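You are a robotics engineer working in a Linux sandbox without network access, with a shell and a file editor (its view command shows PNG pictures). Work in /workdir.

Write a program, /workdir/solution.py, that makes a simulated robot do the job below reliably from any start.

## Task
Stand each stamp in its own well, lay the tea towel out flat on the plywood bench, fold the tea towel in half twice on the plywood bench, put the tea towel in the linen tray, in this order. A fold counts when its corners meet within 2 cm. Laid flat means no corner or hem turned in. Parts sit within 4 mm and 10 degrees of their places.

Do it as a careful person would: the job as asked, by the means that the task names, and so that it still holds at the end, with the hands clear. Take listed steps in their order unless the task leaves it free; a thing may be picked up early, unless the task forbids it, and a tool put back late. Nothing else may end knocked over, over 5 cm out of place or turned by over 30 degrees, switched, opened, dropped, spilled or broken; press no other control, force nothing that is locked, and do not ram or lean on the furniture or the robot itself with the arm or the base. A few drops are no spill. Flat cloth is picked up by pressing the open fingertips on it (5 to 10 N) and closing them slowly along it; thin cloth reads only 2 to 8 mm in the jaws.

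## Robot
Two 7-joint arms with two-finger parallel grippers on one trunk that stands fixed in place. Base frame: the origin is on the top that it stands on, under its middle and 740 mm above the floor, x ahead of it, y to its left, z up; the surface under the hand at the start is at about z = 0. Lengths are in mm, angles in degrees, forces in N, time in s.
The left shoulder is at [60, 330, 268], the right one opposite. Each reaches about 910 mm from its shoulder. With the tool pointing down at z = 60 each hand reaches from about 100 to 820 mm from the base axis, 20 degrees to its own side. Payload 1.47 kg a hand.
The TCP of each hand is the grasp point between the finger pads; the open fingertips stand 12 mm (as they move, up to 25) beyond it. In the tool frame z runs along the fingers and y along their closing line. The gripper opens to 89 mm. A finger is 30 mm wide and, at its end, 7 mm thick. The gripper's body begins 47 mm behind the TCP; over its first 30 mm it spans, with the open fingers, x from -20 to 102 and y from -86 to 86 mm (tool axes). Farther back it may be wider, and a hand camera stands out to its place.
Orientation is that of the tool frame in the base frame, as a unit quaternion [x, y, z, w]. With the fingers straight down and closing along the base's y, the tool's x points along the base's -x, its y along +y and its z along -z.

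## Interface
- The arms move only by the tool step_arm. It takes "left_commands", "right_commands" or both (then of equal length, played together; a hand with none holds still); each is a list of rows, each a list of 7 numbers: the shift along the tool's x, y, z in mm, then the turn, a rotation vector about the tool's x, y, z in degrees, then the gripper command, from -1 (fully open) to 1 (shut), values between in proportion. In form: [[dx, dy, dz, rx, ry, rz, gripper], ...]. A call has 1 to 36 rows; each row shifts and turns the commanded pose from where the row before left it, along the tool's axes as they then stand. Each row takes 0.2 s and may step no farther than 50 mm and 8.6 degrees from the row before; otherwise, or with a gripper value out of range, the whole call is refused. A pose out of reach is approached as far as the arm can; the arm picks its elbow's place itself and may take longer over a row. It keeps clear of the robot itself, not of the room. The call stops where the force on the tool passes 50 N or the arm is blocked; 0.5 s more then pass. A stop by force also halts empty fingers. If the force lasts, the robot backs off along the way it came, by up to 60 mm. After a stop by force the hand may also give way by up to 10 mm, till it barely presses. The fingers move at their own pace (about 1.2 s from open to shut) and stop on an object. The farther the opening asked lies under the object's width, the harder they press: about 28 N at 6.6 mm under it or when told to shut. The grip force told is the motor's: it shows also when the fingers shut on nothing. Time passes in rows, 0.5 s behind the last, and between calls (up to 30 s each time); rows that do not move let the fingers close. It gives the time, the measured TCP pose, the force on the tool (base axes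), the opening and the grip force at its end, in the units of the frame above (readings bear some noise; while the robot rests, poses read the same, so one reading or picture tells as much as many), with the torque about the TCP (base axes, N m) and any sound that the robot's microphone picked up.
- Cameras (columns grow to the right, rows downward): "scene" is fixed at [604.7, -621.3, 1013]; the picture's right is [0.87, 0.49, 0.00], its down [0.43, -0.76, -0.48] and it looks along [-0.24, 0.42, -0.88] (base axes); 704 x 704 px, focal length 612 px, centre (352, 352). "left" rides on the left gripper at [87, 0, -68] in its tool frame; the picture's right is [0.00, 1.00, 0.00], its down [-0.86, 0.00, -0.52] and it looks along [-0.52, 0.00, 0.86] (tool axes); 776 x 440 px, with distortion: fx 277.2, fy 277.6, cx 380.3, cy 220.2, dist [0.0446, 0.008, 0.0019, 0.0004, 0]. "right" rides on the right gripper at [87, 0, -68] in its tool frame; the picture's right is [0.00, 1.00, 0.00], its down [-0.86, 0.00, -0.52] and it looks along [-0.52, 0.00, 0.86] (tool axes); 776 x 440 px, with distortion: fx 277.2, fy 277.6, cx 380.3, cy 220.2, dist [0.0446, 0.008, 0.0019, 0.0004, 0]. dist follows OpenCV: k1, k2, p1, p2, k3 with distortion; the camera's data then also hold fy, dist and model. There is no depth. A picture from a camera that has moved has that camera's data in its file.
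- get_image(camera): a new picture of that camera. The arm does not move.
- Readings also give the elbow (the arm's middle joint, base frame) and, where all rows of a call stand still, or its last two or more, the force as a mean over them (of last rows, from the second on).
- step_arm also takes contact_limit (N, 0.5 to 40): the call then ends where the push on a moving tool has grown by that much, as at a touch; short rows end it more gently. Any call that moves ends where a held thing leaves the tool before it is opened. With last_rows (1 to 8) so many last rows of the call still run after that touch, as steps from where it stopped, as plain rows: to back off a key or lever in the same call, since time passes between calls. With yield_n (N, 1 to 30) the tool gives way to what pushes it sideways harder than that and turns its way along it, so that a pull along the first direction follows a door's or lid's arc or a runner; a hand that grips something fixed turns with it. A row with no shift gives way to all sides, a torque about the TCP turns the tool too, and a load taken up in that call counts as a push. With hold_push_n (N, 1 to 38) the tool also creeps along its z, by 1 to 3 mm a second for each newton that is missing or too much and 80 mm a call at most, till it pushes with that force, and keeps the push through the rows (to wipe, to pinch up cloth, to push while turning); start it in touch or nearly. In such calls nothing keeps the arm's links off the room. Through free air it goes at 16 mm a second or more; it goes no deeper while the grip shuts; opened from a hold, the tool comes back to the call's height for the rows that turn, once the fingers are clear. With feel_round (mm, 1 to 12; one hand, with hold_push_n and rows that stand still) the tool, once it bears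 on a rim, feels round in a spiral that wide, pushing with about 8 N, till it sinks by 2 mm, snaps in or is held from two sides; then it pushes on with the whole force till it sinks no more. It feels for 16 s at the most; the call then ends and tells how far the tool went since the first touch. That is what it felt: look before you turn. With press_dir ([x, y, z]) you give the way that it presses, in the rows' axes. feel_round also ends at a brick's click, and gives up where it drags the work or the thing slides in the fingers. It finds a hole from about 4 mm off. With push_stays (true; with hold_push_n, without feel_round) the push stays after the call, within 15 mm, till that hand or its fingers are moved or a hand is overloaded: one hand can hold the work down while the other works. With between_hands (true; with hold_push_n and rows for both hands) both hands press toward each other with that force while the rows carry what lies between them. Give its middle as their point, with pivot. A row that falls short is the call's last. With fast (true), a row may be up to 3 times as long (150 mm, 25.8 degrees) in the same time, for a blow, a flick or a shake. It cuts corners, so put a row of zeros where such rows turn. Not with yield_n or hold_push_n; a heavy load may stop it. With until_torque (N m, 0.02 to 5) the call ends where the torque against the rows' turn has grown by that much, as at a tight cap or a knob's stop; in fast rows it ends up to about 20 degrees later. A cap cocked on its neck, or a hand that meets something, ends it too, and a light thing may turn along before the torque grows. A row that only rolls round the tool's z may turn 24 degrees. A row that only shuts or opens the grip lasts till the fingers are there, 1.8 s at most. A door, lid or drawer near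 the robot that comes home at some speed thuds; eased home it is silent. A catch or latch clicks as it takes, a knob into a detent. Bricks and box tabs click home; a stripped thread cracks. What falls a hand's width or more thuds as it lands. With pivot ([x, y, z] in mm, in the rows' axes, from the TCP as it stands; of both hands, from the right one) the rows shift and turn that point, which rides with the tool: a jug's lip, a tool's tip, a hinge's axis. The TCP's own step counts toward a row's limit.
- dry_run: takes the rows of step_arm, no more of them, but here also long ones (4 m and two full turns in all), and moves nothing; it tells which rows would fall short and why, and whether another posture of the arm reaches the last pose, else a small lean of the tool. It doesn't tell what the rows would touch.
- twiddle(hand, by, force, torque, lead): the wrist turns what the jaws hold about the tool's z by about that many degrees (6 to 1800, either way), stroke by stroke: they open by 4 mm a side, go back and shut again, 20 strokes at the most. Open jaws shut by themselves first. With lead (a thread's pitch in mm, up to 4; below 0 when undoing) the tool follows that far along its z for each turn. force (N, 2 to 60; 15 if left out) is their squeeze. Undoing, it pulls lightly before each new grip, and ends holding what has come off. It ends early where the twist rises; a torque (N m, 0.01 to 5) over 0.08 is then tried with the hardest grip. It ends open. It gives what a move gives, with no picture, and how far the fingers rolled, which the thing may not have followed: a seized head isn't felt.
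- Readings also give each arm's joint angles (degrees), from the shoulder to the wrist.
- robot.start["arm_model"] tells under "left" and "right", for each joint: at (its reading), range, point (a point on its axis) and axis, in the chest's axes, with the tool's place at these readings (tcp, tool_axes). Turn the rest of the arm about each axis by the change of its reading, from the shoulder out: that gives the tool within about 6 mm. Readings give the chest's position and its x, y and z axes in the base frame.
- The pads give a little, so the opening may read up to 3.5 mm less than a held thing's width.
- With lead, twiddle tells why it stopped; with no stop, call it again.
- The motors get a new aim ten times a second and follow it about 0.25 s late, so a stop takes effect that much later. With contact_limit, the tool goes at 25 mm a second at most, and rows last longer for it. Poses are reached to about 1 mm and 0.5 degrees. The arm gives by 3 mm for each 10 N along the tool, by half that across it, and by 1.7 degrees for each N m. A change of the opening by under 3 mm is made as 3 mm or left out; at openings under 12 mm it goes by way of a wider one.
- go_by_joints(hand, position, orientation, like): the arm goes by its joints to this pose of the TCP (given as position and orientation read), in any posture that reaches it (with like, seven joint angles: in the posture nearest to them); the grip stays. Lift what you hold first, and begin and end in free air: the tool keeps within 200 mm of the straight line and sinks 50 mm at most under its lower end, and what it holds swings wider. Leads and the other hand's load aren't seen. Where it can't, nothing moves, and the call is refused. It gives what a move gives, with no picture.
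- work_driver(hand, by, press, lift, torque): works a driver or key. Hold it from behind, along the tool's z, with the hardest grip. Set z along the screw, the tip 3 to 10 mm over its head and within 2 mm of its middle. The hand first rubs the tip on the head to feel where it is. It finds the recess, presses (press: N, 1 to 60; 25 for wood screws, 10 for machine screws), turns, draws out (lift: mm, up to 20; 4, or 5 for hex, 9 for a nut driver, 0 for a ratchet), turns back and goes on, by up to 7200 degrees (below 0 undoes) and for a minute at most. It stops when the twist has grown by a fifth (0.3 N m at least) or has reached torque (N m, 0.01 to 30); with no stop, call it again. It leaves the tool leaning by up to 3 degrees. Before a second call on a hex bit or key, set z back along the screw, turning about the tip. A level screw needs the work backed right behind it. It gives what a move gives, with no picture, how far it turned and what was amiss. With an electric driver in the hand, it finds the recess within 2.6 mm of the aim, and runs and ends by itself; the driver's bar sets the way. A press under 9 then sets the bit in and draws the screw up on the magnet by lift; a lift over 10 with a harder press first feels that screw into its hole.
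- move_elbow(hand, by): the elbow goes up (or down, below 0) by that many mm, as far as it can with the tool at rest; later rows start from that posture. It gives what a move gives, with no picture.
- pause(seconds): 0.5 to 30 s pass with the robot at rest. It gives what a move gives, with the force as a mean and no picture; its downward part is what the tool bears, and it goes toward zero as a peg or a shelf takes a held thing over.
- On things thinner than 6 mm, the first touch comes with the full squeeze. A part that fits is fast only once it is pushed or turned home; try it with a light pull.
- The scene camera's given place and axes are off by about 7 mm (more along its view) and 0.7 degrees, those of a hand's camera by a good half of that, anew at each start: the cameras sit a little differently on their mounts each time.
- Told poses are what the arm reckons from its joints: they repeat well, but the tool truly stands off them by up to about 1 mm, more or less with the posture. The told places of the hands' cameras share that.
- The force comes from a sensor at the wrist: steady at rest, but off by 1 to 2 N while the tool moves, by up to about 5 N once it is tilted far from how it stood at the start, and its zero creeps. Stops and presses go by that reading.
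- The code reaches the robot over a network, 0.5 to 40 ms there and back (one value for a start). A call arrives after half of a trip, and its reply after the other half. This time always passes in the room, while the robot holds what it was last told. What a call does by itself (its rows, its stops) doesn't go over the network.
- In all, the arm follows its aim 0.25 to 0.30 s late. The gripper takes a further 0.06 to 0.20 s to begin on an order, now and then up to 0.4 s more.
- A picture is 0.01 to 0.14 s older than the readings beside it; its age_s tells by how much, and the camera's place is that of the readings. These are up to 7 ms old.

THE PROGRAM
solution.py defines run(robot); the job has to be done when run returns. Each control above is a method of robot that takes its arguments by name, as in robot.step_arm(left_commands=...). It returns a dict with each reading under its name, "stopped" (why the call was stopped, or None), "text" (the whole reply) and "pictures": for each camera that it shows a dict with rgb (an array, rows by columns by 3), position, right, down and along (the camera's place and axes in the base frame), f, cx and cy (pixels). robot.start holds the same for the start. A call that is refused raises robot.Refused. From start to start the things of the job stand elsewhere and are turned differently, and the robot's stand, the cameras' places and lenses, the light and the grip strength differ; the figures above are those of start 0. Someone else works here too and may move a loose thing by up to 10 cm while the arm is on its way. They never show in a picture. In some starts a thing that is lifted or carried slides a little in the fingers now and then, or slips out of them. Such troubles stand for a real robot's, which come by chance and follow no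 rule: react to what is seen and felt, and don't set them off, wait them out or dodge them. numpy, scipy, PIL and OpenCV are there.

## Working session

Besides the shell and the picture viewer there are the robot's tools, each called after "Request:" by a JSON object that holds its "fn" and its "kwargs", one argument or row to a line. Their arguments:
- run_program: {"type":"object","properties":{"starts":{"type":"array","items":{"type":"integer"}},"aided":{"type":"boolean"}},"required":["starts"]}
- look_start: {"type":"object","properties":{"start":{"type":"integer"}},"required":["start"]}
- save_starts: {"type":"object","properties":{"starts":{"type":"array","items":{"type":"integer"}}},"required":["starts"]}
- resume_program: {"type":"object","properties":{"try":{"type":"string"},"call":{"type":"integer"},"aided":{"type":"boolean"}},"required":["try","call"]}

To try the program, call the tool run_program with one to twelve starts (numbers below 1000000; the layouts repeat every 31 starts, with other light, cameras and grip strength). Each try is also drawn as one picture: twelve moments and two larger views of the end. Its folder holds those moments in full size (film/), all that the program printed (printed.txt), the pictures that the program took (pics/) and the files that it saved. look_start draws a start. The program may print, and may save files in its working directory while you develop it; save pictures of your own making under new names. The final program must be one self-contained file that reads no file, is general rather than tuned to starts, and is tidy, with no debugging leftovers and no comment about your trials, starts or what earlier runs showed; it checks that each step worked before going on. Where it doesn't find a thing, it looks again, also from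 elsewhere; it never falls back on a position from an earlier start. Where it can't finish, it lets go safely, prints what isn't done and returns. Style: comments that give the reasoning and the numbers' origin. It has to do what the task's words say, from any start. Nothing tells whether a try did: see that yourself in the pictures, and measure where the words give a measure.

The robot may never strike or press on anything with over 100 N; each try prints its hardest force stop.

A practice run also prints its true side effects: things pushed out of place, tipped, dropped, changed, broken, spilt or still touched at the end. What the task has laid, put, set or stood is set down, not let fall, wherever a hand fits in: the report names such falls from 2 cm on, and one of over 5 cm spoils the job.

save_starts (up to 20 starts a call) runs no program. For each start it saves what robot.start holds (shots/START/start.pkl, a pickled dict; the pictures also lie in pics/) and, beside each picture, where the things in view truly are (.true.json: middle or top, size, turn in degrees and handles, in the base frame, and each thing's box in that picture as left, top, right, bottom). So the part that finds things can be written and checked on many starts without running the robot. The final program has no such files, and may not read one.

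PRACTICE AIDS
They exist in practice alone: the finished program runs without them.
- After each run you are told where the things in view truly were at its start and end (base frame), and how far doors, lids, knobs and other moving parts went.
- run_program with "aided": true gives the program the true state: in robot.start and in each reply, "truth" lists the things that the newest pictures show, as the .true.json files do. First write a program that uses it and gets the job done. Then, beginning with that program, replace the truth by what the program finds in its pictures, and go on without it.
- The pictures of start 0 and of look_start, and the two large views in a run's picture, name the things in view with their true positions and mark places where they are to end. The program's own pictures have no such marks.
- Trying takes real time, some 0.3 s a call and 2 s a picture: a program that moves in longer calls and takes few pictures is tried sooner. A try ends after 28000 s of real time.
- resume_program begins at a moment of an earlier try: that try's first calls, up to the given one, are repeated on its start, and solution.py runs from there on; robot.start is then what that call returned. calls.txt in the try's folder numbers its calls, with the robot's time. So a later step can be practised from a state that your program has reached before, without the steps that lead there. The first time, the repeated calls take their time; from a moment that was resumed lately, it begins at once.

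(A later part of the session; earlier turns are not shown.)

```bash
cd /workdir && cat mk.py bx.sh build.sh fake.py dev.py g1.py g2.py t10.py; cat f4.py | head -60; wc -l ik.py; sed -n 1,80p src/60_stamps.py
```

```text
import subprocess,py_compile
def mk(exp,V):
    open('/workdir/solution.py','w').write(subprocess.getoutput(f'cat /workdir/src/*.py /workdir/x2/ident.py {exp}')+'\nVAR=%r\n'%V);py_compile.compile('/workdir/solution.py',doraise=True)
#!/bin/sh
# bx.sh 'VAR dict'
cd /workdir; (cat src/*.py x2/ident.py; echo "VAR=$1") > solution.py; python3 -m py_compile solution.py
#!/bin/sh
# build.sh [final]
cd /workdir
if [ "$1" = final ]; then cat src/*.py | python3 -c "
import sys
out=[];dedent=None
for l in sys.stdin.read().split('\n'):
    if l.endswith('#DBG'): continue
    out.append(l)
print('\n'.join(out).rstrip())" > solution.py
else cat src/*.py > solution.py; fi
python3 -m py_compile solution.py && wc -l solution.py
# fake.py: run the experiment's later phases against a kinematic dummy, to catch plain errors
import sys,types,numpy as np
src=open('/workdir/solution.py').read();G={};exec(compile(src,'solution.py','exec'),G)
from dev import load,truth
from ik import Arm
globals().update({k:v for k,v in G.items() if k[0]!='_' and k!='load'})
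class A(G['Arms']):
    def __init__(s):
        s.poses={h:PARKED[h].copy() for h in PARKED};s.mount={h:np.zeros(6) for h in PARKED};s.now={'stopped':None};s.rowsn=0
        s.robot=types.SimpleNamespace(get_image=lambda camera:LOG.append({}));s.k={h:Arm(h) for h in PARKED}
        for h in PARKED:
            t,R=s.k[h].fk(s.k[h].q)[:2];p0=pose_of(t,R,easy_yaw(h,t)+s.k[h].q[6]*SIDE[h],89)
            for u in np.linspace(0,1,40): p=p0+(PARKED[h]-p0)*u;s.k[h].go(p[:3],tool_axes(p))
    def width(s,h): return 4.0
    def step(s,paths,**o):
        bad={}
        for h,p in paths.items():
            for q in p:
                e=s.k[h].go(q[:3],tool_axes(q));el=s.k[h].elbow
                if e[0]>2 or e[1]>1.5 or el[0]<-100: bad[h]=(np.int32(changed(q,back=-TIP)[:6]).tolist(),np.int32(e).tolist(),np.int32(s.k[h].q).tolist(),np.int32(el).tolist())
            s.poses[h]=np.array(p[-1]);s.rowsn+=len(p)
        if '-v' in sys.argv: print(X.get('name'),*[(h[0],np.int32(s.tip(h)).tolist(),np.int32(s.poses[h][3:]).tolist(),np.int32(s.k[h].q[4:]).tolist(),np.int32(s.k[h].elbow).tolist()) for h in paths])
        if bad: print('   BAD',X.get('name'),bad)
    def raise_elbow(s,h): s.k[h].raise_elbow()
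import glob,pickle,time,json,os,sys
from mont import mont
for _f in sorted(glob.glob('/workdir/src/[0-8]*.py')): exec(compile(open(_f).read(),_f,'exec'),globals())
np.set_printoptions(precision=2,suppress=True,linewidth=200)
from tab import truth
S8=[2,3,4,6,8,9,18,20,25,28]
def log(s,r=8): return pickle.load(open(f'/workdir/runs/{r:03d}_start{s}/log.pkl','rb'))

def load(r,s):
    L=pickle.load(open(f'/workdir/runs/{r:03d}_start{s}/log.pkl','rb'))
    for l in L:
        if l['pic']['rgb'].ndim<3: l['pic']['rgb']=cv2.imdecode(l['pic']['rgb'],1)
    return L
from dev import *
def setup_(s):
    t=truth(s);b=np.array(t['stamp board']['centre'][:2]);tr=t['linen tray']
    return b[0]+199,[(b,0.0,BOARD_SIZE),(b-[70,0],0.0,HOLDER_SIZE)],(np.array((tr.get('top') or tr['centre'])[:2]),nearest(tr['yaw']+90,0,180),TRAY_SIZE)
def sight(l,s,z=2.):
    F,boxes,tray=setup_(s);return Sighting(View(l['pic'],l.get('mount',np.zeros(6))),boxes,z).trace(F,boxes+[tray])
S28=[0,1,5,18,22,26,30,31,32,36,49,57]
if __name__=='__main__':
  M=[];C=[]
  for s in S28:
    l=[l for l in load(28,s) if l.get('tag')=='S'][-1];seen=sight(l,s);sh=find_sheet(seen.shapes,np.ones(35,bool));sh=sheet_through(SPOTS,seen.places,sh.face)
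    c=np.array(l['truth']['tea towel']['own_corners'])[:,:2];o=sh.own(c);k=np.lexsort(np.sign(o).T[::-1]);M.append(sh.own(seen.places));C.append(o[k])
    bc=np.array([seen.box_corner(a,b) for a in (1,-1) for b in (1,-1)]);e=np.array([bc[np.linalg.norm(bc-p,axis=1).argmin()]-p for p in c[k]])
    print(s,sh.face,np.int32(o[k]).tolist(),'outline-truth',np.round(sh.own(sh.middle+e)).astype(int).tolist(),round(seen.flatness(),1))
  M=np.array(M);print(np.round((M.mean(0)-SPOTS).reshape(7,5,2)).astype(int).tolist());print('sd',M.std(0).max(0),M.std(0).mean(0),np.mean(C,0),np.std(C,0))
  print(np.linalg.lstsq(CELLS-[3,2],M.mean(0),rcond=None)[0])
from g1 import *
def corner(self,guess,u,v,a=12,b=32):
    guess=Sighting.corner(self,guess,u,v)
    for way,other in ((u,v),(v,u))*2:
        near,far=(self.reach(guess-20*way-d*other,way,5.)-20 for d in (a,b))
        guess=guess+way*(near+np.clip(near-far,-8,8)*a/(b-a))
    return guess
R={}
for s in S28:
    l=[l for l in load(28,s) if l.get('tag')=='S'][-1];seen=sight(l,s);sh=find_sheet(seen.shapes,np.ones(35,bool))
    c=np.array(l['truth']['tea towel']['own_corners'])[:,:2];o=sh.own(c);k=np.lexsort(np.sign(o).T[::-1]);m,yaw,size=seen.box
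    for ab in ((12,32),(10,25),(15,40),(9,20)):
        bc=np.array([corner(seen,m+turned(size/2*[a,b],yaw),a*heading(yaw),b*heading(yaw+90),*ab) for a in (1,-1) for b in (1,-1)]);e=np.array([bc[np.linalg.norm(bc-p,axis=1).argmin()]-p for p in c[k]])
        e=sh.own(sh.middle+e);R.setdefault(ab,[]).append(e-e.mean(0))
for ab,e in R.items(): print(ab,np.mean(e,0).round(1).tolist(),np.std(e,0).round(1).tolist())
from dev import *
for s in range(31):
    T=truth(s);t=T.get('linen tray');b=np.array(T['stamp board']['centre'][:2])
    c=np.array((t.get('top') or t['centre'])[:2]);y=nearest(t['yaw']+90,0,180)
    P=[c+turned(p,y) for p in ([95,65],[-105,65])]
    side=(c+turned(rectangle(*TRAY_SIZE),y))
    print(s,np.int32(c),int(y),'board',np.int32(b),'L far/near',[int(np.linalg.norm(p-SHOULDER[LEFT])) for p in P],'tray left',int(side[:,1].max()),'tray front gap',int(b[0]+199-side[:,0].max()),'lane',int(b[1]-125-side[:,1].max()))
from fake import *
G['say']=lambda *a:None
for s in map(int,sys.argv[1].split(',')):
  for turn in (90,-90):
    print('start',s,turn);t=truth(s);b=np.array(t['stamp board']['centre'][:2]);a=A();tr=t['linen tray']
    T=TowelJob(a,[(b,0.0,BOARD_SIZE),(b-[70,0],0.0,HOLDER_SIZE)]);T.tray=(np.array((tr.get('top') or tr['centre'])[:2]),nearest(tr['yaw']+90,0,180),TRAY_SIZE);F=T.front=b[0]+199
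    A.force=lambda s,h:np.array([0,0,7.]);a.now.update(left_torque=[0,0,0],right_torque=[0,0,0]);X.update(VAR[0],turn=turn);X.pop('order',0);LOG.append({});y=T.lane()[1];T.look=lambda *a:T.cloth.park(list(SIDE));e=107*np.sign(turn)
    def put(c): TRUTH['tea towel']=dict(own_corners=c,lies_open=1,top_z=1)
    flat=lambda o:put([[F+o,y+151,1],[F+o-440,y+151,1],[F+o-440,y-151,1],[F+o,y-151,1]])
    flat(-25)
    def tw_(tag,**k):
        if tag=='out' and X['name'] in('F1','clean'): flat(28)
        if tag=='over': flat(20)
        if tag=='back': put([[F-5,y+151,1],[F-5,y+151,1],[F-5,y-151,1],[F-5,y-151,1]])
        if tag=='out' and X['name']=='F2': put([[F+30,y+e,1],[F+30,y+e,1],[F-280,y+e,1],[F-280,y+e,1]])
        if tag=='apex' and X['name']=='F2': put([[F-200,y+e,1]]*4)
    G['tw']=tw_;G['setup']('clean');G['take_corners'](T,G['slide_out'](T,np.array([[F-25,y+151],[F-30,y-151]])));G['face_over'](T,80,130,20);T.cloth.park(list(SIDE));flat(-18)
    G['setup']('F1');G['f1'](T,*X['f1'])
    G['corners4']=lambda s:(np.array([[F-50,y+107],[F-50,y-107]]),np.array([[F-360,y+107],[F-360,y-107]]))
    G['setup']('F2');p=G['f2'](T,*X['f2']);put([[F+30,y+151,1]]*4);G['corners4']=lambda s:(np.array([[F-42,y+80],[F-42,y-80]]),np.array([[F-257,y+80],[F-257,y-80]]))
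    G['setup']('T');G['t7'](T,p,*X['t']);G['setup']('park');T.cloth.park(list(SIDE))
27 ik.py


# ---------------------------------------------------------------- standing the stamps in their wells

HANDLE_OPENING = 32.0   # 7 mm of air on each side of the handle
GRIP_HEIGHT = 31.0      # the fingertips end just above the barrel's lower end
BIAS = 0.0  #DBG
CARRY = 140.0           # a carried stamp's foot passes 15 mm above those that stand in the wells


def handle_candidates(views, k, board):
    """Places, the likeliest first, at which several views agree that there is a lump of colour k."""
    grid = Grid(board[0] - 400, board[0] + 400, 4.0)
    lumps = [cv2.GaussianBlur(cv2.morphologyEx(view.colour(k), cv2.MORPH_OPEN, np.ones((5, 5))), (0, 0), 3)
             for view in views]
    heights, layers = np.array([11.0, 21.0, 31.0, 42.0, 53.0, 65.0]), []
    for z in heights:
        votes = np.sort([grid.draw(view, lump, z) for view, lump in zip(views, lumps)], 0)
        layers.append(cv2.GaussianBlur(votes[-2], (0, 0), 1.0))
    # The towel's print has the same colours, so places near the board come first.
    best = np.max(layers, 0) / (1 + np.maximum(box_distance(grid.xy, board), 0) / 100)
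    height = heights[np.argmax(layers, 0)]
    for _ in range(4):
        cell = np.unravel_index(best.argmax(), best.shape)
        if best[cell] > 0.06:
            yield np.array([*grid.xy[cell], height[cell]])
        best[np.linalg.norm(grid.xy - grid.xy[cell], axis=-1) < 28] = 0


class StampJob:
    """The left hand stands the stamps in their wells."""

    def __init__(self, arms):
        self.arms, self.holder, self.board, self.stamps = arms, None, None, {}
        self.seated = set()

    # ---- looking

    def look_down(self, point, height, yaw, pitch=20.0, opening=WIDE):
        """A picture with the camera about over a point."""
        aim = pose([0, 0, height], yaw, opening, pitch)
        aim[:2] = point - (tool_axes(aim) @ CAMERA)[:2]
        self.arms.travel(LEFT, aim, CARRY)
        return self.arms.look(LEFT)

    def find_holder(self):
        """Find the holder from high up, and calibrate the camera on it."""
        for place in ([480, 280], [560, 100], [620, 330], [480, -100]):
            view = self.look_down(place, 300, -180, 14)
            rough = spot_holder(view, np.subtract(place, [100, 0]), 220, range(-180, 180, 6))
            if rough.score < 0.4:
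                continue
            # The hand shifts as well as turns, or a turn of the camera about the tool wouldn't show.
            views = []
            for yaw, shift in ((-180, [35, 0]), (-270, [45, -10]), (-90, [45, 25]), (-180, [110, 0])):
                self.arms.travel(LEFT, pose([*rough.middle + shift, 150 + shift[0] / 2], yaw, WIDE), CARRY)
                views.append(self.arms.look(LEFT))
            result = calibrate(views, rough)
            if result:
                self.arms.mount[LEFT], self.holder = result
                self.board = self.holder.point([BOARD_AHEAD, 0]), self.holder.yaw, BOARD_SIZE
                note("mount", result[0], self.holder.place, calibrate.rms)  #DBG
                return
        raise Trouble("the stamp holder wasn't found")

    def on_board(self, ahead, left):
        return self.board[0] + turned([ahead, left], self.board[1])

    def grounds(self, point):
        """The heights on which a stamp with its handle over this point can rest."""
        board, holder = (box_distance(point, box) for box in (self.board, self.holder.box))
        return ([0.0] * int(board > -45) + [BOARD_TOP] * int(board < 45 and holder > -45)
                + [WELL_FLOOR, HOLDER_TOP] * int(holder < 20))

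    def measure(self, views, k, near):
        stamp = measure_stamp(views, k, near, self.grounds(near))
        note("  measure", NAMES[k], near, stamp and (stamp.base, round(stamp.tilt), round(stamp.fit, 2)))  #DBG
        return stamp if stamp and stamp.fit > 0.85 else None

    def survey(self, wanted):
```

```bash
cd /workdir && sed -n 80,389p src/60_stamps.py
```

```text
    def survey(self, wanted):
        """Find these stamps, with two pictures side by side; then from other places, if any is missing."""
        missing = set(wanted)
        for k in wanted:
            self.stamps.pop(k, None)
        for ahead, left, height in ((90, 0, 230), (30, -30, 300), (100, -200, 230), (0, 40, 200)):
            views = [self.look_down(self.on_board(ahead, left + side), height, -180) for side in (65, -65)]
            for k in sorted(missing):
                found = (self.measure(views, k, near) for near in handle_candidates(views, k, self.board))
                stamp = next((stamp for stamp in found if stamp), None)
                if stamp:
                    self.stamps[k] = stamp
                    missing.remove(k)
            if not missing:
                break

    def in_well(self, k, turn=0.0):
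        return Stamp(k, [*self.holder.well(k), WELL_FLOOR], spin([0, 0, self.holder.yaw + turn]))

    def look_at_holder(self, span):
        """Two pictures of the holder, side by side, and its place anew: it may have been pushed."""
        views = [self.look_down(self.holder.point([75, side]), 190, -180, 14, self.arms.pose(LEFT)[6])
                 for side in (-45, 45)]
        yaws = self.holder.yaw + np.arange(-span / 3, span / 3 + 1, 4)
        found = spot_holder(views[0], self.holder.middle, span, yaws)
        note("holder", found.place, found.score)  #DBG
        if found.score < 0.3:
            raise Trouble("the stamp holder isn't where it was")
        self.holder = refine_holder(refine_holder(found, views[0]), views[1])
        return views

    def check_wells(self):
        """The stamps whose handles show upright over their wells, and at the height of a seated one."""
        views, seated = self.look_at_holder(120), set()
        heights = np.array([0.0, 2.0, 6.0, 8.0, 10.0])
        for k in range(8):
            fits = [self.in_well(k).moved(np.array([0, 0, up, 0, 0, 0])).evidence(views, True, level_shifts(2, 1)).max()
                    for up in heights]
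            note("  well", NAMES[k], np.round(np.array(fits) * 100))  #DBG
            if max(fits) > 0.3 and heights[np.argmax(fits)] < 4:
                seated.add(k)
        return seated

    def close_look(self, k, yaw):
        """Measure a stamp from near by; the second picture is taken right over it, at this yaw."""
        near, views = self.stamps[k].handle, []
        side = yaw - 70 * np.sign(yaw - easy_yaw(LEFT, near))
        for way in (side, yaw):
            self.arms.travel(LEFT, pose(near + [0, 0, 72], way, HANDLE_OPENING + 16), near[2] + 72)
            views.append(self.arms.look(LEFT))
        stamp = self.measure(views, k, near)
        if stamp is None:
            raise Trouble("the %s stamp is no longer where it was" % NAMES[k])
        self.stamps[k] = stamp
        compare(stamp)  #DBG
        return stamp

    # ---- choosing how to take hold

    def finger_room(self, k, point, yaw):
        """The air between the open fingers at a point and the other stamps' handles."""
        box = point[:2], yaw, (30, HANDLE_OPENING + 26)
        return min([box_distance(other.handle, box) - BARREL_RADIUS
                    for other in self.stamps.values() if other.k != k], default=99.0)

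    def yaw_cost(self, point, yaw):
        """Low for a wrist near the middle of its range, with the camera not out beyond the board's
        left side, where the wall is."""
        camera = point[:2] - 110 * heading(yaw)
        outward = turned(camera - self.board[0], -self.board[1])[1] - 220
        wrist = abs(yaw - easy_yaw(LEFT, point))
        return wrist / 30 + max(wrist - 140, 0) + max(outward, 0) / 5

    def lean_at(self, well):
        """The elbow has no room left with the wrist nearer than 260 mm to the shoulder, and would swing
        out toward the wall. Each degree of lean takes the wrist 4.3 mm farther away."""
        return float(np.clip((260 - np.linalg.norm(well - SHOULDER[LEFT])) / 4.3, 0, 16))

    def choose_yaws(self, stamp):
        """The hand's yaw at the stamp and at its well."""
        k, well, options = stamp.k, self.holder.well(stamp.k), []
        least = nearest(self.holder.yaw - bearing(stamp.axes[:, 0]), 0, SYMMETRY[k])
        for yaw in range(-360, 1, 10):
            room = self.finger_room(k, stamp.handle, yaw)
            for turn in least + SYMMETRY[k] * np.arange(-2, 3):
                askew = abs(yaw + turn - easy_yaw(LEFT, well)) * self.lean_at(well) / 100
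                options.append((self.yaw_cost(stamp.handle, yaw) + self.yaw_cost(well, yaw + turn)
                                + askew + abs(turn) / 60 + max(12 - room, 0), yaw, yaw + turn))
        return min(options)[1:]

    # ---- handling

    def in_tool(self, stamp):
        here = self.arms.pose(LEFT)
        axes = tool_axes(here)
        return Stamp(stamp.k, (stamp.base - here[:3]) @ axes, axes.T @ stamp.axes)

    def in_base(self, held):
        here = self.arms.pose(LEFT)
        axes = tool_axes(here)
        return Stamp(held.k, here[:3] + axes @ held.base, axes @ held.axes)

    def grasp(self, stamp, grip):
        """Take the stamp by its barrel. Returns it as it lies in the tool's axes."""
        self.arms.go({LEFT: [changed(grip, back=45), changed(grip, back=30)]})
        if self.arms.move({LEFT: [grip]}, 5.0, contact_limit=5):
            raise Trouble("the fingers met something on the way to the %s stamp" % NAMES[stamp.k])
        self.arms.grip({LEFT: 0.0})
        self.check_hold()
        held = self.in_tool(stamp)
        return held.moved(np.array([0, -held.handle[1], 0, 0, 0, 0]))  # the jaws centre the barrel

    def check_hold(self):
        if not 13 < self.arms.width(LEFT) < 21:  # the barrel is 18 mm, and the pads give
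            raise Trouble("no handle in the jaws")

    def carrying(self, held, target, about_yaw):
        """The hand's pose that puts a held stamp where `target` is."""
        axes = target.axes @ held.axes.T
        return pose_of(target.base - axes @ held.base, axes, about_yaw, 0.0)

    def set_down(self, aim, beyond=4.0):
        """Lower the held stamp till it touches, at most a little beyond a pose. Returns how far above it."""
        self.arms.move({LEFT: [changed(aim, up=-beyond)]}, 3.0, contact_limit=3)
        return self.arms.pose(LEFT)[2] - aim[2]

    def release(self):
        self.arms.grip({LEFT: HANDLE_OPENING})
        here = self.arms.pose(LEFT)
        self.arms.move({LEFT: [changed(here, up=40) if here[4] < 25 else changed(here, back=45)]}, 25.0)

    def sight(self, held):
        """Over the well, one picture shows the held stamp and the rims, so errors of the camera cancel.
        Returns the stamp as it now lies in the tool, where it may have slid."""
        view, stamp = self.arms.look(LEFT), self.in_base(held)
        remember(held=(held.k, held.base, held.axes), holder=self.holder.place, mount=self.arms.mount[LEFT], hand=self.arms.pose(LEFT), seated=set(self.seated))  #DBG
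        stamp = fit_held(stamp, view, tool_axes(self.arms.pose(LEFT)))
        for other in [stamp] + [self.in_well(k) for k in self.seated]:
            other.cover(view)
        holder = refine_holder(self.holder, view, (4, 3, 2, 1.5, 1.5))
        note("  sight", self.in_tool(stamp).base - held.base, holder.place - self.holder.place, round(holder.score, 2))  #DBG
        if holder.score < 0.2:
            return None
        self.holder = holder
        return self.in_tool(stamp)

    def rub_in(self, aim, radius):
        """Lead the foot round a small circle on the rim, pressing lightly, so that it drops in."""
        here = self.arms.pose(LEFT)
        circle = [here + [*radius * heading(deg), 0, 1.5 * np.sin(np.radians(3 * deg)), 0, 0, 0]
                  for deg in range(0, 390, 30)]
        down = np.round([0, 0, -1] @ tool_axes(here), 3).tolist()
        self.arms.step({LEFT: [here] * 2 + circle + [here]}, hold_push_n=4, press_dir=down)
        return self.arms.pose(LEFT)[2] - aim[2]

    def insert(self, held, yaw):
        """Bring the held stamp into its well, with the hand at about this yaw."""
        k, tries = held.k, 0

        def well_pose():
            turn = bearing((tool_axes(pose([0, 0, 0], yaw, 0, *self.lean)) @ held.axes)[:, 0]) - self.holder.yaw
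            return self.carrying(held, self.in_well(k, nearest(0, turn, SYMMETRY[k])), yaw)

        above = HOLDER_TOP - WELL_FLOOR + 10  # room for a stamp that slid down in the fingers
        self.arms.travel(LEFT, changed(well_pose(), up=above), CARRY)
        for _ in range(7):
            self.check_hold()
            before, seen = well_pose(), self.sight(held)
            if seen is None:
                self.look_at_holder(120)
                self.arms.travel(LEFT, changed(well_pose(), up=above), CARRY)
                continue
            held = seen
            aim = well_pose()
            aim[0] += BIAS  #DBG
            self.arms.go({LEFT: [changed(aim, up=HOLDER_TOP - WELL_FLOOR + 3)]}, 10.0)
            if np.abs(aim - before)[:6].max() > 2.5:
                continue  # a big correction is worth another look
            short = self.set_down(aim)
            note(NAMES[k], "above", round(short, 1), self.arms.force(LEFT), self.arms.now["left_elbow"])  #DBG
            for radius in (1.0, 1.8) if tries < 2 else (1.4, 2.6, 3.4):
                if short > 4.5:
                    short = self.rub_in(aim, radius)
                    note("   rubbed", radius, round(short, 1))  #DBG
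                    if short < 8.5:
                        short = self.set_down(aim)
                        note("   then", round(short, 1))  #DBG
            if short <= 4.5:  # on the rim, the rubber would hang 8 mm short at the least
                return
            tries += 1
            self.arms.go({LEFT: [changed(aim, up=HOLDER_TOP - WELL_FLOOR + 5)]}, 10.0)
        self.put_aside(held)
        raise Trouble("the %s stamp didn't go into its well" % NAMES[k])

    def put_aside(self, held):
        """Stand the held stamp on the free board, to take hold of it anew."""
        stamp = self.in_base(held)
        target = Stamp(held.k, [*self.free_spot(held.k), BOARD_TOP], spin([0, 0, bearing(stamp.axes[:, 0])]))
        aim = self.carrying(held, target, self.arms.pose(LEFT)[3])
        self.arms.travel(LEFT, changed(aim, up=15), CARRY)
        self.set_down(aim, 8.0)

    def seat(self, k):
        """Take a standing or leaning stamp from above and put it into its well."""
        yaw, _ = self.choose_yaws(self.stamps[k])
        stamp = self.close_look(k, yaw)
        if stamp.tilt > 45:
            return
        yaw, well_yaw = self.choose_yaws(stamp)
        up = spin([0, 0, -yaw]) @ stamp.axis
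        self.lean = -self.lean_at(self.holder.well(k)), 0.0
        grip = pose([0, 0, 0], yaw, HANDLE_OPENING, np.degrees(np.arctan2(up[0], up[2])), -np.degrees(np.arcsin(up[1])))
        axes = tool_axes(grip) @ spin([0, self.lean[0], 0])
        grip = pose_of(stamp.point([0, 0, GRIP_HEIGHT]) - TIP * axes[:, 2], axes, yaw, HANDLE_OPENING)
        self.insert(self.grasp(stamp, grip), well_yaw)
        self.release()
        self.seated.add(k)
        del self.stamps[k]

    def free_spot(self, k):
        """The place on the board, ahead of the holder, that is farthest from the other stamps."""
        spots = [self.on_board(ahead, left) for ahead in (100, 120, 80) for left in (0, -40, 40)]
        others = [other.handle[:2] for other in self.stamps.values() if other.k != k]
        return max(spots, key=lambda spot: min([100, *[np.linalg.norm(spot - other) for other in others]]))

    def lying_grip(self, stamp, yaw, lean):
        """Fingers astride a lying barrel, their lowest corner 2.5 mm above the ground.
        Leaning, that corner goes near the barrel's end, so the other one clears the foot."""
        grip = pose([0, 0, 0], yaw, HANDLE_OPENING - 2, -lean)
        axes = tool_axes(grip)
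        lowest = axes @ [15.0 if lean else 0.0, 0, TIP]
        grip[:3] = [*stamp.point([0, 0, 45 if lean else 40])[:2], stamp.ground + 2.5] - lowest
        return grip

    def lay_ready(self, k):
        """Lay a lying stamp on the free board with its handle to the left, where the hand has room to lean."""
        stamp = self.stamps[k]
        way = bearing(stamp.axis)
        spot, ready = self.free_spot(k), self.board[1] + 90
        _, yaw, end_yaw = min((self.yaw_cost(stamp.handle, way + 180 * i) + self.yaw_cost(spot, ready + 180 * j),
                               way + 180 * i, ready + 180 * j)
                              for i in range(-3, 2) for j in range(-3, 2) if (i + j) % 2 == 0)
        stamp = self.close_look(k, yaw)
        if stamp.tilt < 45:
            return
        yaw = nearest(bearing(stamp.axis), yaw, 180)
        held = self.grasp(stamp, self.lying_grip(stamp, yaw, 0))
        shift = [*spot - stamp.handle[:2], BOARD_TOP - stamp.ground]
        target = stamp.moved(np.r_[shift, 0, 0, end_yaw - yaw])
        aim = self.carrying(held, target, end_yaw)
        self.arms.travel(LEFT, changed(aim, up=8), CARRY - 20)
        self.check_hold()
        note("lay", self.set_down(aim))  #DBG
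        self.release()
        self.stamps[k] = target

    def stand_up(self, k):
        """Take the lying stamp with the hand leaning 35 degrees toward the handle's end, which keeps the
        camera 15 mm off the board, and swing it over to the other side till the stamp stands."""
        yaw = nearest(bearing(self.stamps[k].axis) + 180, -90)
        stamp = self.close_look(k, yaw)
        if stamp.tilt < 45:
            return
        yaw = nearest(bearing(stamp.axis) + 180, yaw)
        held = self.grasp(stamp, self.lying_grip(stamp, yaw, 35))
        axes = spin(unit(np.cross(stamp.axis, [0, 0, 1])) * stamp.tilt) @ stamp.axes
        target = Stamp(k, [*self.free_spot(k), BOARD_TOP], axes)
        aim = self.carrying(held, target, yaw)
        self.arms.travel(LEFT, changed(aim, up=8), 100)
        self.check_hold()
        picture(self.arms, "scene")  #DBG
        note("stand", self.set_down(aim), self.arms.now["left_elbow"], self.arms.now["left_joint angles"])  #DBG
        self.release()
        self.arms.travel(LEFT, pose(target.handle + [0, 0, 80], yaw, HANDLE_OPENING), CARRY)
        self.stamps[k] = target

    def is_ready(self, stamp):
        return (np.linalg.norm(stamp.handle[:2] - self.free_spot(stamp.k)) < 30
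                and abs(nearest(bearing(stamp.axis) - self.board[1] - 90, 0)) < 25)

    def run(self):
        """Seat all stamps, and check them. Returns the names of those that aren't in their wells."""
        self.find_holder()
        self.survey(range(8))
        for k in self.stamps: compare(self.stamps[k])  #DBG
        checks = 0
        for _ in range(45):
            if not self.stamps:
                self.seated = self.check_wells()
                checks += 1
                if len(self.seated) == 8 or checks > 3:
                    break
                self.survey(set(range(8)) - self.seated)
                continue
            # Standing stamps first: that frees the board for standing the lying ones up.
            stamp = min(self.stamps.values(), key=lambda s: (s.tilt > 45, s.tilt > 45 and not self.is_ready(s), s.k))
            try:
                if stamp.tilt < 45:
                    self.seat(stamp.k)
                elif self.is_ready(stamp):
                    self.stand_up(stamp.k)
                else:
                    self.lay_ready(stamp.k)
            except Trouble as trouble:
                say("TROUBLE", NAMES[stamp.k], trouble, self.arms.pose(LEFT))  #DBG
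                self.arms.look(LEFT)  #DBG
                self.release()
                self.survey(set(range(8)) - self.seated)
        say("seated", len(self.seated), self.arms.now["time"])  #DBG
        return [NAMES[k] for k in range(8) if k not in self.seated]
```

```bash
cd /workdir && cat ik.py; tail -3 solution.py | cut -c1-1500; python3 t10.py; cat vf.py vt.py; cat runs/028_start0/notes.txt | cut -c1-260 | head -90
```

```text
# offline arm model for the kinematic dummy
import pickle,numpy as np,cv2
M=pickle.load(open('/workdir/shots/0/start.pkl','rb'))['arm_model']
class Arm:
    def __init__(s,h):
        m=M[h];s.q0=np.array(m['at']);s.q=s.q0.copy();s.rg=np.array(m['range']);s.P=np.array(m['point'])+[0,0,268];s.W=np.array(m['axis']);s.W/=np.linalg.norm(s.W,axis=1)[:,None]
        s.rg[3,0]=19;s.t=np.array(m['tcp'])+[0,0,268];s.R=np.array(m['tool_axes']).T
    def fk(s,q):
        R=np.eye(3);t=np.zeros(3);P=[];W=[]
        for p,w,d in zip(s.P,s.W,np.radians(q-s.q0)):
            P.append(R@p+t);W.append(R@w);r=cv2.Rodrigues(w*d)[0];t=t+R@(p-r@p);R=R@r
        return R@s.t+t,R@s.R,np.array(P),np.array(W)
    def go(s,pos,axes,n=12):
        for i in range(n):
            t,R,P,W=s.fk(s.q);e=np.r_[pos-t,200*cv2.Rodrigues(axes@R.T)[0].ravel()]
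            J=np.r_[np.cross(W,t-P).T,200*W.T];free=np.ones(7)
            for k in range(2):
                Jf=J*free;dq=Jf.T@np.linalg.solve(Jf@Jf.T+60*np.eye(6),e)
                free=free*~(((s.q>=s.rg[:,1]-1)&(dq>0))|((s.q<=s.rg[:,0]+1)&(dq<0)))
            s.q=np.clip(s.q+np.clip(np.degrees(dq),-8,8),s.rg[:,0]+1,s.rg[:,1]-1)
            if np.linalg.norm(e)<.3: break
        t,R,P,W=s.fk(s.q);s.elbow=P[3];return np.linalg.norm(pos-t),np.degrees(np.linalg.norm(cv2.Rodrigues(axes@R.T)[0]))
    def raise_elbow(s):
        t0,R0=s.fk(s.q)[:2]
        for i in range(40):
            t,R,P,W=s.fk(s.q);J=np.r_[np.cross(W,t-P).T,200*W.T];n=np.linalg.svd(J)[2][-1];g=sum(n[k]*np.cross(W[k],P[3]-P[k])[2] for k in range(3))
            s.q=s.q+n*np.clip(g/20,-3,3);s.go(t0,R0,3)
        say("EXP trouble",X['name'],str(trouble)[:80]);snap(self.arms,"trouble","scene");self.cloth.give_up_hold(self.lane())
TowelJob.run=e_run
VAR={0: {'col1': 4, 'over': ('face', 80, 130, 20), 'f1': (20, 0.7, 45, 13, 22, 0), 'slant': 0, 'turn': 90, 'w': 80, 'f': 4, 'rate': 4, 'f2': (22, 45, 16, 24, 0, 155), 't': (20, 60, 40)}, 1: {'col1': 4, 'over': ('face', 90, 130, 20), 'f1': (20, 0.7, 45, 13, 22, 0), 'slant': 12, 'turn': 90, 'w': 80, 'f': 6, 'rate': 4, 'f2': (30, 45, 16, 24, 0, 155), 't': (20, 60, 40)}, 5: {'col1': 4, 'over': ('face', 80, 130, 20), 'f1': (20, 0.7, 45, 18, 22, 0), 'slant': 0, 'turn': 90, 'w': 80, 'f': 4, 'rate': 7, 'f2': (14, 45, 16, 24, 0, 155), 't': (20, 60, 40)}, 18: {'col1': 4, 'over': ('face', 90, 130, 20), 'f1': (20, 0.7, 45, 18, 22, 0), 'slant': 12, 'turn': -90, 'w': 80, 'f': 6, 'rate': 7, 'f2': (22, 45, 16, 24, 0, 155), 't': (20, 60, 40)}, 22: {'col1': 4, 'over': ('face', 80, 130, 20), 'f1': (20, 0.7, 45, 13, 22, 0), 'slant': 0, 'turn': -90, 'w': 80, 'f': 4, 'rate': 4, 'f2':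 (30, 45, 16, 24, 0, 155), 't': (20, 60, 40)}, 26: {'col1': 4, 'over': ('face', 90, 130, 20), 'f1': (20, 0.7, 45, 13, 22, 0), 'slant': 12, 'turn': -90, 'w': 80, 'f': 6, 'rate': 4, 'f2': (14, 45, 16, 24, 0, 155), 't': (20, 60, 40)}, 30: {'col1': 4, 'over': ('face', 80, 130, 20), 'f1': (20, 1.0, 45, 18, 22, 0), 'slant': 0, 'turn': 90, 'w': 80, 'f': 4, 'rate': 7, 'f2': (22, 45, 22, 24, 0, 155), 't': (20, 60, 40)}, 31: {'col1': 4, 'over': ('face', 90, 130, 20), 'f1': (20, 1.0, 45, 18, 22, 0), 'slant': 12, 'turn': 90, 'w': 80, 'f': 6, 'rate': 7, 'f2': (30, 45, 22, 24, 0, 155), 't': (20, 60, 40)}, 32: {'col1': 4, 'over': ('f
0 [ 386 -426] 21 board [406 305] L far/near [768, 760] tray left -274 tray front gap 47 lane 454
1 [ 459 -359] 25 board [456 355] L far/near [746, 728] tray left -201 tray front gap 21 lane 431
2 [ 420 -326] -9 board [406 305] L far/near [763, 634] tray left -197 tray front gap 27 lane 377
3 [ 370 -462] -9 board [406 205] L far/near [850, 743] tray left -333 tray front gap 77 lane 413
4 [ 439 -366] -4 board [456 255] L far/near [797, 683] tray left -248 tray front gap 66 lane 378
5 [ 386 -414] -12 board [406 305] L far/near [822, 699] tray left -279 tray front gap 57 lane 459
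6 [ 335 -369] -6 board [356 255] L far/near [746, 648] tray left -247 tray front gap 67 lane 377
7 [ 483 -491] 5 board [456 205] L far/near [906, 826] tray left -371 tray front gap 20 lane 451
8 [ 418 -377] -23 board [456 255] L far/near [830, 670] tray left -222 tray front gap 63 lane 352
9 [ 469 -347] 8 board [456 255] L far/near [776, 693] tray left -220 tray front gap 29 lane 350
10 [ 375 -453] 23 board [406 205] L far/near [782, 788] tray left -298 tray front gap 56 lane 378
11 [ 411 -422] 12 board [456 255] L far/near [795, 748] tray left -287 tray front gap 82 lane 417
12 [ 301 -426] 27 board [356 255] L far/near [718, 755] tray left -265 tray front gap 78 lane 395
13 [ 428 -390] 14 board [456 255] L far/near [774, 726] tray left -251 tray front gap 62 lane 381
14 [ 456 -316] 4 board [456 305] L far/near [752, 654] tray left -198 tray front gap 49 lane 378
15 [ 441 -463] 16 board [456 255] L far/near [838, 803] tray left -320 tray front gap 47 lane 450
16 [ 458 -445] 14 board [456 255] L far/near [836, 788] tray left -306 tray front gap 32 lane 436
17 [ 437 -484] -1 board [456 205] L far/near [887, 795] tray left -374 tray front gap 73 lane 454
18 [ 315 -377] 11 board [356 355] L far/near [709, 677] tray left -244 tray front gap 79 lane 474
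19 [ 395 -401] 22 board [406 305] L far/near [749, 741] tray left -247 tray front gap 37 lane 427
20 [ 418 -323] -15 board [456 255] L far/near [771, 625] tray left -182 tray front gap 71 lane 312
21 [ 416 -408] -12 board [456 255] L far/near [834, 705] tray left -273 tray front gap 77 lane 403
22 [ 410 -373] -10 board [456 355] L far/near [797, 672] tray left -242 tray front gap 85 lane 472
23 [ 358 -465] 2 board [406 205] L far/near [825, 758] tray left -352 tray front gap 100 lane 432
24 [ 419 -474] 31 board [456 255] L far/near [809, 836] tray left -308 tray front gap 58 lane 438
25 [ 397 -365] -9 board [406 205] L far/near [781, 660] tray left -236 tray front gap 50 lane 316
26 [ 357 -434] 7 board [406 305] L far/near [787, 735] tray left -309 tray front gap 93 lane 489
27 [ 445 -329] -24 board [456 355] L far/near [809, 640] tray left -172 tray front gap 36 lane 402
28 [ 372 -340] 25 board [406 255] L far/near [680, 682] tray left -182 tray front gap 58 lane 312
29 [ 408 -337] 23 board [406 305] L far/near [702, 686] tray left -182 tray front gap 23 lane 362
30 [ 447 -416] 11 board [456 305] L far/near [812, 752] tray left -283 tray front gap 47 lane 463
# vf.py RUN starts ncols fromTag tag+cam... : whole pictures
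from dev import *
r=int(sys.argv[1]);n=int(sys.argv[3]);tags=sys.argv[4:];ims=[]
for s in sys.argv[2].split(','):
    L=load(r,int(s));i=[k for k,l in enumerate(L) if l.get('tag')==tags[0]];i=i[-1] if tags[0] in('S','F1','F2') else i[0]
    for t in tags[1:]:
        for l in L[i:]:
            if l.get('tag') and l['tag']+l['cam'][0]==t:
                im=l['pic']['rgb'][...,::-1]
                im=im[130:500,200:700] if l['cam']=='scene' else im[:,90:686]
                im=cv2.resize(np.ascontiguousarray(im),(1800//n,1330//n),interpolation=cv2.INTER_AREA)
                cv2.putText(im,s+' '+l['tag'],(3,14),0,.5,(255,0,0));ims.append(im);break
        else: ims.append(np.zeros((1330//n,1800//n,3),np.uint8))
mont(ims,n,'v/a.jpg')
# vt.py RUN starts tag [half] [ncols]: zoomed top views round the towel with true corners
from dev import *
r=int(sys.argv[1]);ims=[];tag=sys.argv[3];H=int(sys.argv[4]) if len(sys.argv)>4 else 190;n=int(sys.argv[5]) if len(sys.argv)>5 else 4
for s in sys.argv[2].split(','):
    for l in load(r,int(s)):
        if l.get('tag')==tag and l['cam']!='scene' and 'top' in l:
            t=l['truth']['tea towel'];m=np.array(t['centre'][:2]);G=Grid(m-H,m+H,2*H/(1800//n))
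            v=View(l['pic'],l.get('mount',np.zeros(6)));im=np.ascontiguousarray(np.uint8(G.draw(v,v.rgb,4.))[::-1,::-1,::-1])
            for c in t['own_corners']:
                p=(np.array(c[:2])-G.low)/G.step;cv2.circle(im,(int(im.shape[1]-1-p[1]),int(im.shape[0]-1-p[0])),2,(0,0,255),-1)
            cv2.putText(im,s,(3,14),0,.5,(255,0,0));ims.append(im)
mont(ims,n,'v/a.jpg')
     t 6.6 #1 l[400.2, 219.9, 300.4, -239.9, -0.0, -0.0] w88.7 F[0.1, 0.3, 0.0] E[-2, 359, 557] r[380.2, -430.2, 379.9, -200.0, -0.0, -0.0] w88.7 F[0.0, -0.1, -0.1] E[-22, -312, 553] 
     t 9.6 #2 l[412.0, 280.0, 300.2, -179.9, 14.1, 0.0] w88.7 F[-0.8, 0.0, 0.2] E[-68, 341, 536] 
     pic 0 left
     t 15.4 #4 l[375.0, 305.9, 167.8, -180.0, -0.0, 0.1] w88.7 F[0.4, 0.3, 0.1] E[-22, 338, 554] 
     pic 1 left
     t 19.1 #6 l[385.0, 296.0, 172.6, -270.0, -0.0, 0.0] w88.7 F[0.0, 0.5, 0.1] E[-7, 371, 555] 
     pic 2 left
     t 24.8 #8 l[385.0, 331.0, 172.6, -90.0, -0.0, 0.0] w88.7 F[0.0, 0.1, -0.1] E[-14, 306, 555] 
     pic 3 left
     t 28.4 #10 l[450.0, 305.9, 205.0, -180.0, -0.0, 0.0] w88.7 F[0.0, 0.3, 0.2] E[43, 329, 565] 
     pic 4 left
mount [ 0.6  2.3  1.6 -0.3  0.1 -0.4] [335.4 304.3   0. ] 0.3642075625458314
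     t 34.7 #12 l[399.8, 220.0, 300.0, -240.0, 0.0, 0.0] w88.7 F[0.3, 0.3, 0.1] E[-8, 349, 556] 
     t 38.4 #13 r[400.1, -444.9, 389.8, -90.0, 16.0, 0.0] w88.7 F[-0.4, 0.2, 0.0] E[7, -371, 558] 
     pic 5 right
tray (array([ 384., -428.]), 21, (285.0, 215.0)) 0.9118622541427612 [-2. -2.]
     elbow right -61 [7.0, -371.0, 558.0] [21.9, -332.0, 562.9] [-0.1 -0.1 -0.6  0.1 -0.1  0.   0. ] 40.3
     t 44.7 #16 r[380.2, -430.0, 379.8, -200.0, -0.1, 0.0] w88.7 F[0.0, 0.1, -0.2] E[-5, -272, 551] 
     t 46.9 #17 l[389.7, -35.3, 389.9, -270.1, 16.0, -0.1] w88.7 F[-0.2, 0.0, -0.5] E[71, 311, 565] 
     pic 6 left
  TRUTH S (0.41, 46.0, [[573, -75, 1], [534, 15, 29], [273, -16, 1], [298, -122, 1]])
EXP seen inf (0.41, [102, 108, 278, 264, 305, 274]) [370. -55.] 603.0
EXP dirty 1
     t 50.9 #19 l[399.9, 220.2, 300.0, -240.0, 0.1, 0.0] w88.7 F[0.1, 0.0, 0.2] E[-6, 353, 556] 
     t 54.5 #20 l[317.3, -127.4, 54.3, -181.7, -0.1, 0.0] w45.2 F[0.0, 0.3, 0.1] E[184, 206, 507] 
     t 58.0 #21 r[558.3, -134.7, 54.2, -181.7, -0.0, -0.1] w44.8 F[0.1, -0.1, -0.1] E[250, -331, 497] 
     t 59.7 #22 l[317.3, -127.5, 26.5, -181.7, -0.1, 0.0] w45.2 F[0.0, 0.5, 0.9] E[194, 195, 497] r[558.3, -134.6, 26.6, -181.7, 0.0, -0.1] w44.8 F[0.2, 0.0, 0.6] E[263, -333, 486] 
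     t 60.9 #23 l[317.4, -128.5, 25.2, -181.7, -0.1, 0.5] w45.5 F[-0.6, 0.4, 6.1] E[193, 195, 497] r[559.2, -133.0, 25.6, -181.4, 0.2, -0.3] w45.2 F[-1.6, -0.1, 6.7] E[264, -333, 485] 
     t 66.4 #24 l[317.8, -129.7, 27.6, -181.9, 0.1, 0.6] w10.4 F[-0.4, -0.9, 7.4] E[194, 196, 498] r[560.4, -133.3, 27.0, -181.4, 0.5, -0.0] w2.9 F[-0.3, 0.8, 7.1] E[264, -332, 485] 
EXP grip dirty [10.4, 2.9]
     pic 7 right
  TRUTH pinched (0.39, 43.0, [[566, -77, 5], [539, -2, 18], [273, -16, 1], [309, -131, 2]])
     elbow left 51 [194.1, 196.0, 498.0] [155.1, 174.1, 503.2] [ 0.1  0.   0.  -0.  -0.1 -0.1  0. ] 67.7
     elbow right -76 [264.0, -332.0, 485.0] [256.0, -311.9, 490.9] [ 0.1 -0.3  0.  -0.1 -0.  -0.1  0. ] 68.7
     t 73.3 #28 l[562.6, 66.3, 369.9, -269.9, -0.1, 0.0] w9.5 F[0.0, 0.2, -0.1] E[192, 252, 523] r[563.0, -176.8, 369.5, -270.0, 0.0, 0.1] w2.9 F[0.0, 0.0, -0.4] E[167, -312, 544] 
     t 74.4 #29 l[562.7, 78.7, 370.0, -270.0, -0.1, 0.1] w9.5 F[0.1, -2.1, 0.1] E[189, 258, 525] r[563.0, -188.8, 369.6, -270.0, 0.0, 0.1] w2.9 F[0.2, 2.3, -0.2] E[164, -315, 547] 
     t 82.2 #30 l[258.2, 76.1, 33.7, -270.0, -0.0, -0.0] w10.1 F[1.0, -0.2, 3.1] E[81, 298, 563] r[259.1, -185.9, 33.4, -270.0, -0.1, 2.7] w2.9 F[0.1, 0.4, 0.0] E[12, -315, 561] 
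     t 83.8 #31 l[245.2, 75.6, 30.8, -270.0, 0.0, -0.0] w2.3 F[1.7, -0.4, 7.1] E[78, 300, 564] r[246.4, -185.8, 30.0, -270.0, 0.0, 4.1] w2.9 F[0.0, 0.2, -0.2] E[10, -315, 561] 
EXP laid [2.3, 2.9] [[245, 75, 6], [244, -185, 5]]
     pic 8 left
  TRUTH laid (0.74, 31.0, [[303, -217, 3], [549, -199, 1], [559, 114, 1], [290, 80, 4]])
     t 87.6 #33 l[245.2, 75.5, 31.0, -269.9, -0.0, -0.1] w30.4 F[0.1, 0.3, 0.1] E[77, 300, 564] r[246.2, -185.8, 29.8, -270.0, 0.1, 4.1] w30.4 F[-0.4, -0.1, 0.4] E[8, -315, 561] 
     t 89.3 #34 l[244.9, 75.9, 60.3, -269.9, -0.1, -0.0] w30.4 F[0.0, 0.3, 0.0] E[54, 323, 566] r[246.0, -185.8, 59.6, -270.0, 0.1, 4.2] w30.4 F[0.2, 0.0, 0.0] E[-35, -329, 549] 
     pic 9 left
  TRUTH open (0.79, 16.0, [[311, -217, 4], [549, -199, 1], [559, 114, 1], [290, 79, 4]])
     elbow right 55 [-35.1, -329.9, 549.9] [-11.1, -363.1, 554.9] [-0.6  0.  -0.5 -0.   0.1  0.1  0. ] 90.6
     t 94.5 #37 l[399.9, 220.1, 299.7, -240.0, -0.1, -0.0] w88.7 F[0.3, 0.4, -0.1] E[-1, 366, 556] r[379.7, -430.1, 379.9, -200.0, 0.0, -0.0] w88.7 F[0.3, -0.1, 0.1] E[-36, -418, 536] 
     t 96.5 #38 l[390.0, -10.2, 389.6, -270.0, 15.9, -0.0] w88.7 F[-0.1, 0.2, -0.6] E[64, 326, 566] 
     pic 10 left
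  TRUTH S (0.79, 16.0, [[311, -217, 4], [549, -199, 1], [559, 114, 1], [290, 79, 4]])
EXP seen inf (0.79, [238, 271, 296, 313, 413, 379]) [370. -55.] 603.0
     t 100.0 #40 l[399.9, 220.2, 299.8, -240.0, 0.0, 0.0] w88.7 F[0.1, 0.2, -0.1] E[0, 371, 557] 
     elbow right -111 [-36.1, -416.9, 536.1] [-29.9, -341.0, 551.1] [-0.2  0.2 -0.3 -0.1 -0.   0.1  0. ] 101.3
     t 104.7 #42 l[507.0, 69.3, 58.1, -181.7, -0.0, -0.1] w50.4 F[0.2, 0.2, 0.0] E[201, 249, 516] r[500.2, -155.5, 58.2, -181.8, -0.1, -0.0] w50.4 F[-0.2, -0.4, 0.4] E[187, -290, 534] 
     t 106.4 #43 l[507.1, 69.3, 30.4, -181.7, 0.0, 0.0] w50.4 F[0.0, 0.2, 0.0] E[213, 243, 508] r[500.3, -155.5, 30.4, -181.8, -0.1, -0.0] w50.4 F[0.1, -0.1, 0.2] E[202, -285, 525] 
     t 107.7 #44 l[507.4, 69.5, 24.3, -181.7, 0.2, -0.0] w50.4 F[-0.7, 0.3, 2.9] E[216, 240, 504] r[500.7, -156.1, 24.2, -182.1, -0.2, -0.1] w50.4 F[-0.6, -0.1, 1.4] E[206, -284, 523] 
     t 111.5 #45 l[580.6, 56.6, 24.2, -180.3, 0.2, -0.2] w50.4 F[-1.1, -0.2, 3.8] E[256, 227, 467] r[581.7, -166.3, 24.3, -180.0, -0.1, 0.1] w50.4 F[-1.0, 0.7, 3.5] E[252, -281, 490] 
     t 113.1 #46 l[580.7, 56.9, 53.6, -180.3, 0.2, -0.2] w50.4 F[0.2, 0.3, 0.3] E[246, 233, 478] r[581.7, -166.6, 53.9, -180.0, -0.1, 0.1] w50.4 F[0.0, 0.1, 0.1] E[239, -286, 502] 
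     pic 11 scene
  TRUTH out (0.84, 17.0, [[324, -223, 1], [627, -207, -12], [624, 103, -20], [295, 75, 10]])
EXP out [[2,1,-20],[-1,5,-12]]
     t 116.4 #48 l[627.2, 116.7, 86.2, -180.0, -0.0, 55.1] w75.2 F[-0.3, -0.6, -2.4] E[284, 346, 464] r[627.0, -226.6, 86.3, -180.0, 0.0, -55.0] w75.2 F[0.0, 0.7, 0.4] E[276, -393, 462] 
     t 120.4 #49 l[627.1, 116.5, -0.8, -180.0, -0.0, 55.1] w75.2 F[0.2, -0.7, -2.4] E[316, 349, 415] r[626.9, -226.6, -0.7, -180.0, 0.0, -55.0] w75.2 F[0.5, 0.4, 1.1] E[309, -401, 414] 
     pic 12 left
  TRUTH beside (0.84, 17.0, [[324, -223, 1], [627, -207, -12], [624, 103, -20], [295, 75, 10]])
     t 122.4 #51 l[627.0, 76.3, -0.6, -180.0, -0.0, 55.1] w75.2 F[0.7, -0.4, -2.8] E[320, 332, 412] r[627.0, -186.4, -0.7, -180.0, 0.0, -55.0] w75.2 F[-0.2, 0.5, 0.8] E[312, -386, 416] 
     t 125.4 #52 l[627.1, 101.3, 16.3, -180.0, -0.1, 55.1] w2.0 F[-0.7, -1.3, 1.4] E[312, 343, 426] r[627.0, -211.7, 16.0, -180.0, 0.0, -55.0] w2.0 F[-0.2, 0.4, 0.5] E[303, -395, 426] 
     t 126.2 #53 l[627.1, 101.1, 16.6, -179.9, -0.1, 55.2] w2.0 F[-0.6, -1.3, 1.5] E[312, 343, 426] r[626.9, -211.8, 15.9, -180.0, 0.1, -55.0] w2.0 F[0.0, 0.6, 0.7] E[303, -395, 426] 
     pic 13 right
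  TRUTH held (0.85, 17.0, [[324, -223, 1], [631, -205, 11], [635, 97, 15], [295, 75, 10]])
EXP face l 2.0 [[8,1,-20]]
EXP face r 2.0 [[4,0,-16]]
     t 134.1 #55 l[586.3, 99.8, 392.6, -290.4, 58.0, -29.4] w2.0 F[-1.3, -2.8, -2.7] E[119, 327, 560] r[586.0, -211.0, 392.7, -69.5, 58.0, 29.5] w2.0 F[0.2, 2.6, 0.5] E[120, -345, 558] 
     t 135.8 #56 l[624.3, 100.0, 453.8, -305.2, 53.0, -47.1] w2.0 F[-1.7, -2.9, -2.8] E[135, 331, 555] r[624.1, -211.0, 453.9, -54.8, 53.0, 47.2] w2.0 F[0.6, 2.6, 0.0] E[135, -352, 555] 
     pic 14 left
  TRUTH hang (0.05, 457.0, [[644, -223, 18], [626, -202, 452], [624, 93, 456], [660, 78, 30]])
     t 143.8 #58 l[286.3, 97.5, 166.1, -263.0, 50.8, 22.1] w2.0 F[0.3, -4.6, -2.1] E[11, 291, 558] r[286.2, -208.3, 166.0, -97.0, 50.9, -22.1] w2.0 F[0.2, 4.9, 0.5] E[30, -281, 560] 
     t 146.1 #59 l[249.7, 97.3, 93.9, -295.3, 55.4, 0.2] w2.0 F[0.5, -2.6, -2.1] E[76, 307, 564] r[249.7, -208.0, 93.7, -64.7, 55.4, -0.2] w2.0 F[-0.4, 3.2, 0.7] E[80, -317, 564] 
     pic 15 left
  TRUTH low (0.87, 95.0, [[621, -219, -3], [246, -201, 90], [247, 92, 95], [606, 84, 10]])
     t 148.2 #61 l[249.6, 97.5, 93.9, -295.3, 55.4, 0.1] w30.1 F[0.5, -0.3, -2.1] E[73, 307, 565] r[249.9, -208.1, 93.6, -64.8, 55.4, -0.2] w30.1 F[-0.3, 0.8, 0.7] E[79, -317, 564] 
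     t 154.3 #62 l[403.1, 121.3, 221.0, -216.0, 18.7, 23.8] w50.8 F[-0.4, -0.2, -1.2] E[-4, 256, 549] r[403.1, -232.1, 221.1, -143.9, 18.7, -23.8] w50.0 F[-0.2, -0.2, 0.1] E[10, -233, 545] 
     pic 16 scene
  TRUTH over (0.91, 22.0, [[619, -220, -2], [259, -196, 16], [255, 106, 11], [607, 84, 10]])
EXP over [[4,84,10],[16,-220,-2],[-348,106,11],[-344,-196,16]] 0.91
     elbow left -86 [-4.1, 256.9, 549.0] [-0.1, 278.1, 554.9] [ 0.  -0.  -0.9  0.1 -0.2 -0.1  0. ] 155.4
     elbow right 93 [10.0, -233.0, 545.0] [-0.9, -316.0, 558.9] [-0.2 -0.3 -0.1  0.2 -0.1  0.2  0. ] 156.9
     t 160.6 #66 l[399.9, 220.0, 300.0, -240.0, 0.1, 0.0] w88.7 F[0.0, 0.2, 0.0] E[-25, 268, 545] r[379.8, -430.1, 379.9, -200.0, 0.0, 0.0] w88.7 F[-0.1, -0.3, 0.1] E[-11, -277, 551] 
     elbow left -85 [-25.0, 268.0, 545.9] [-21.0, 293.2, 552.3] [-0.4  0.1 -0.6 -0.1  0.2  0.1  0. ] 161.7
     t 165.0 #68 l[344.9, 61.1, 58.3, -180.0, -0.0, -0.1] w49.7 F[0.2, 0.2, 0.1] E[144, 316, 552] r[348.8, -150.9, 58.3, -180.0, 0.0, -0.0] w50.4 F[0.1, 0.0, -0.1] E[64, -285, 562] 
```

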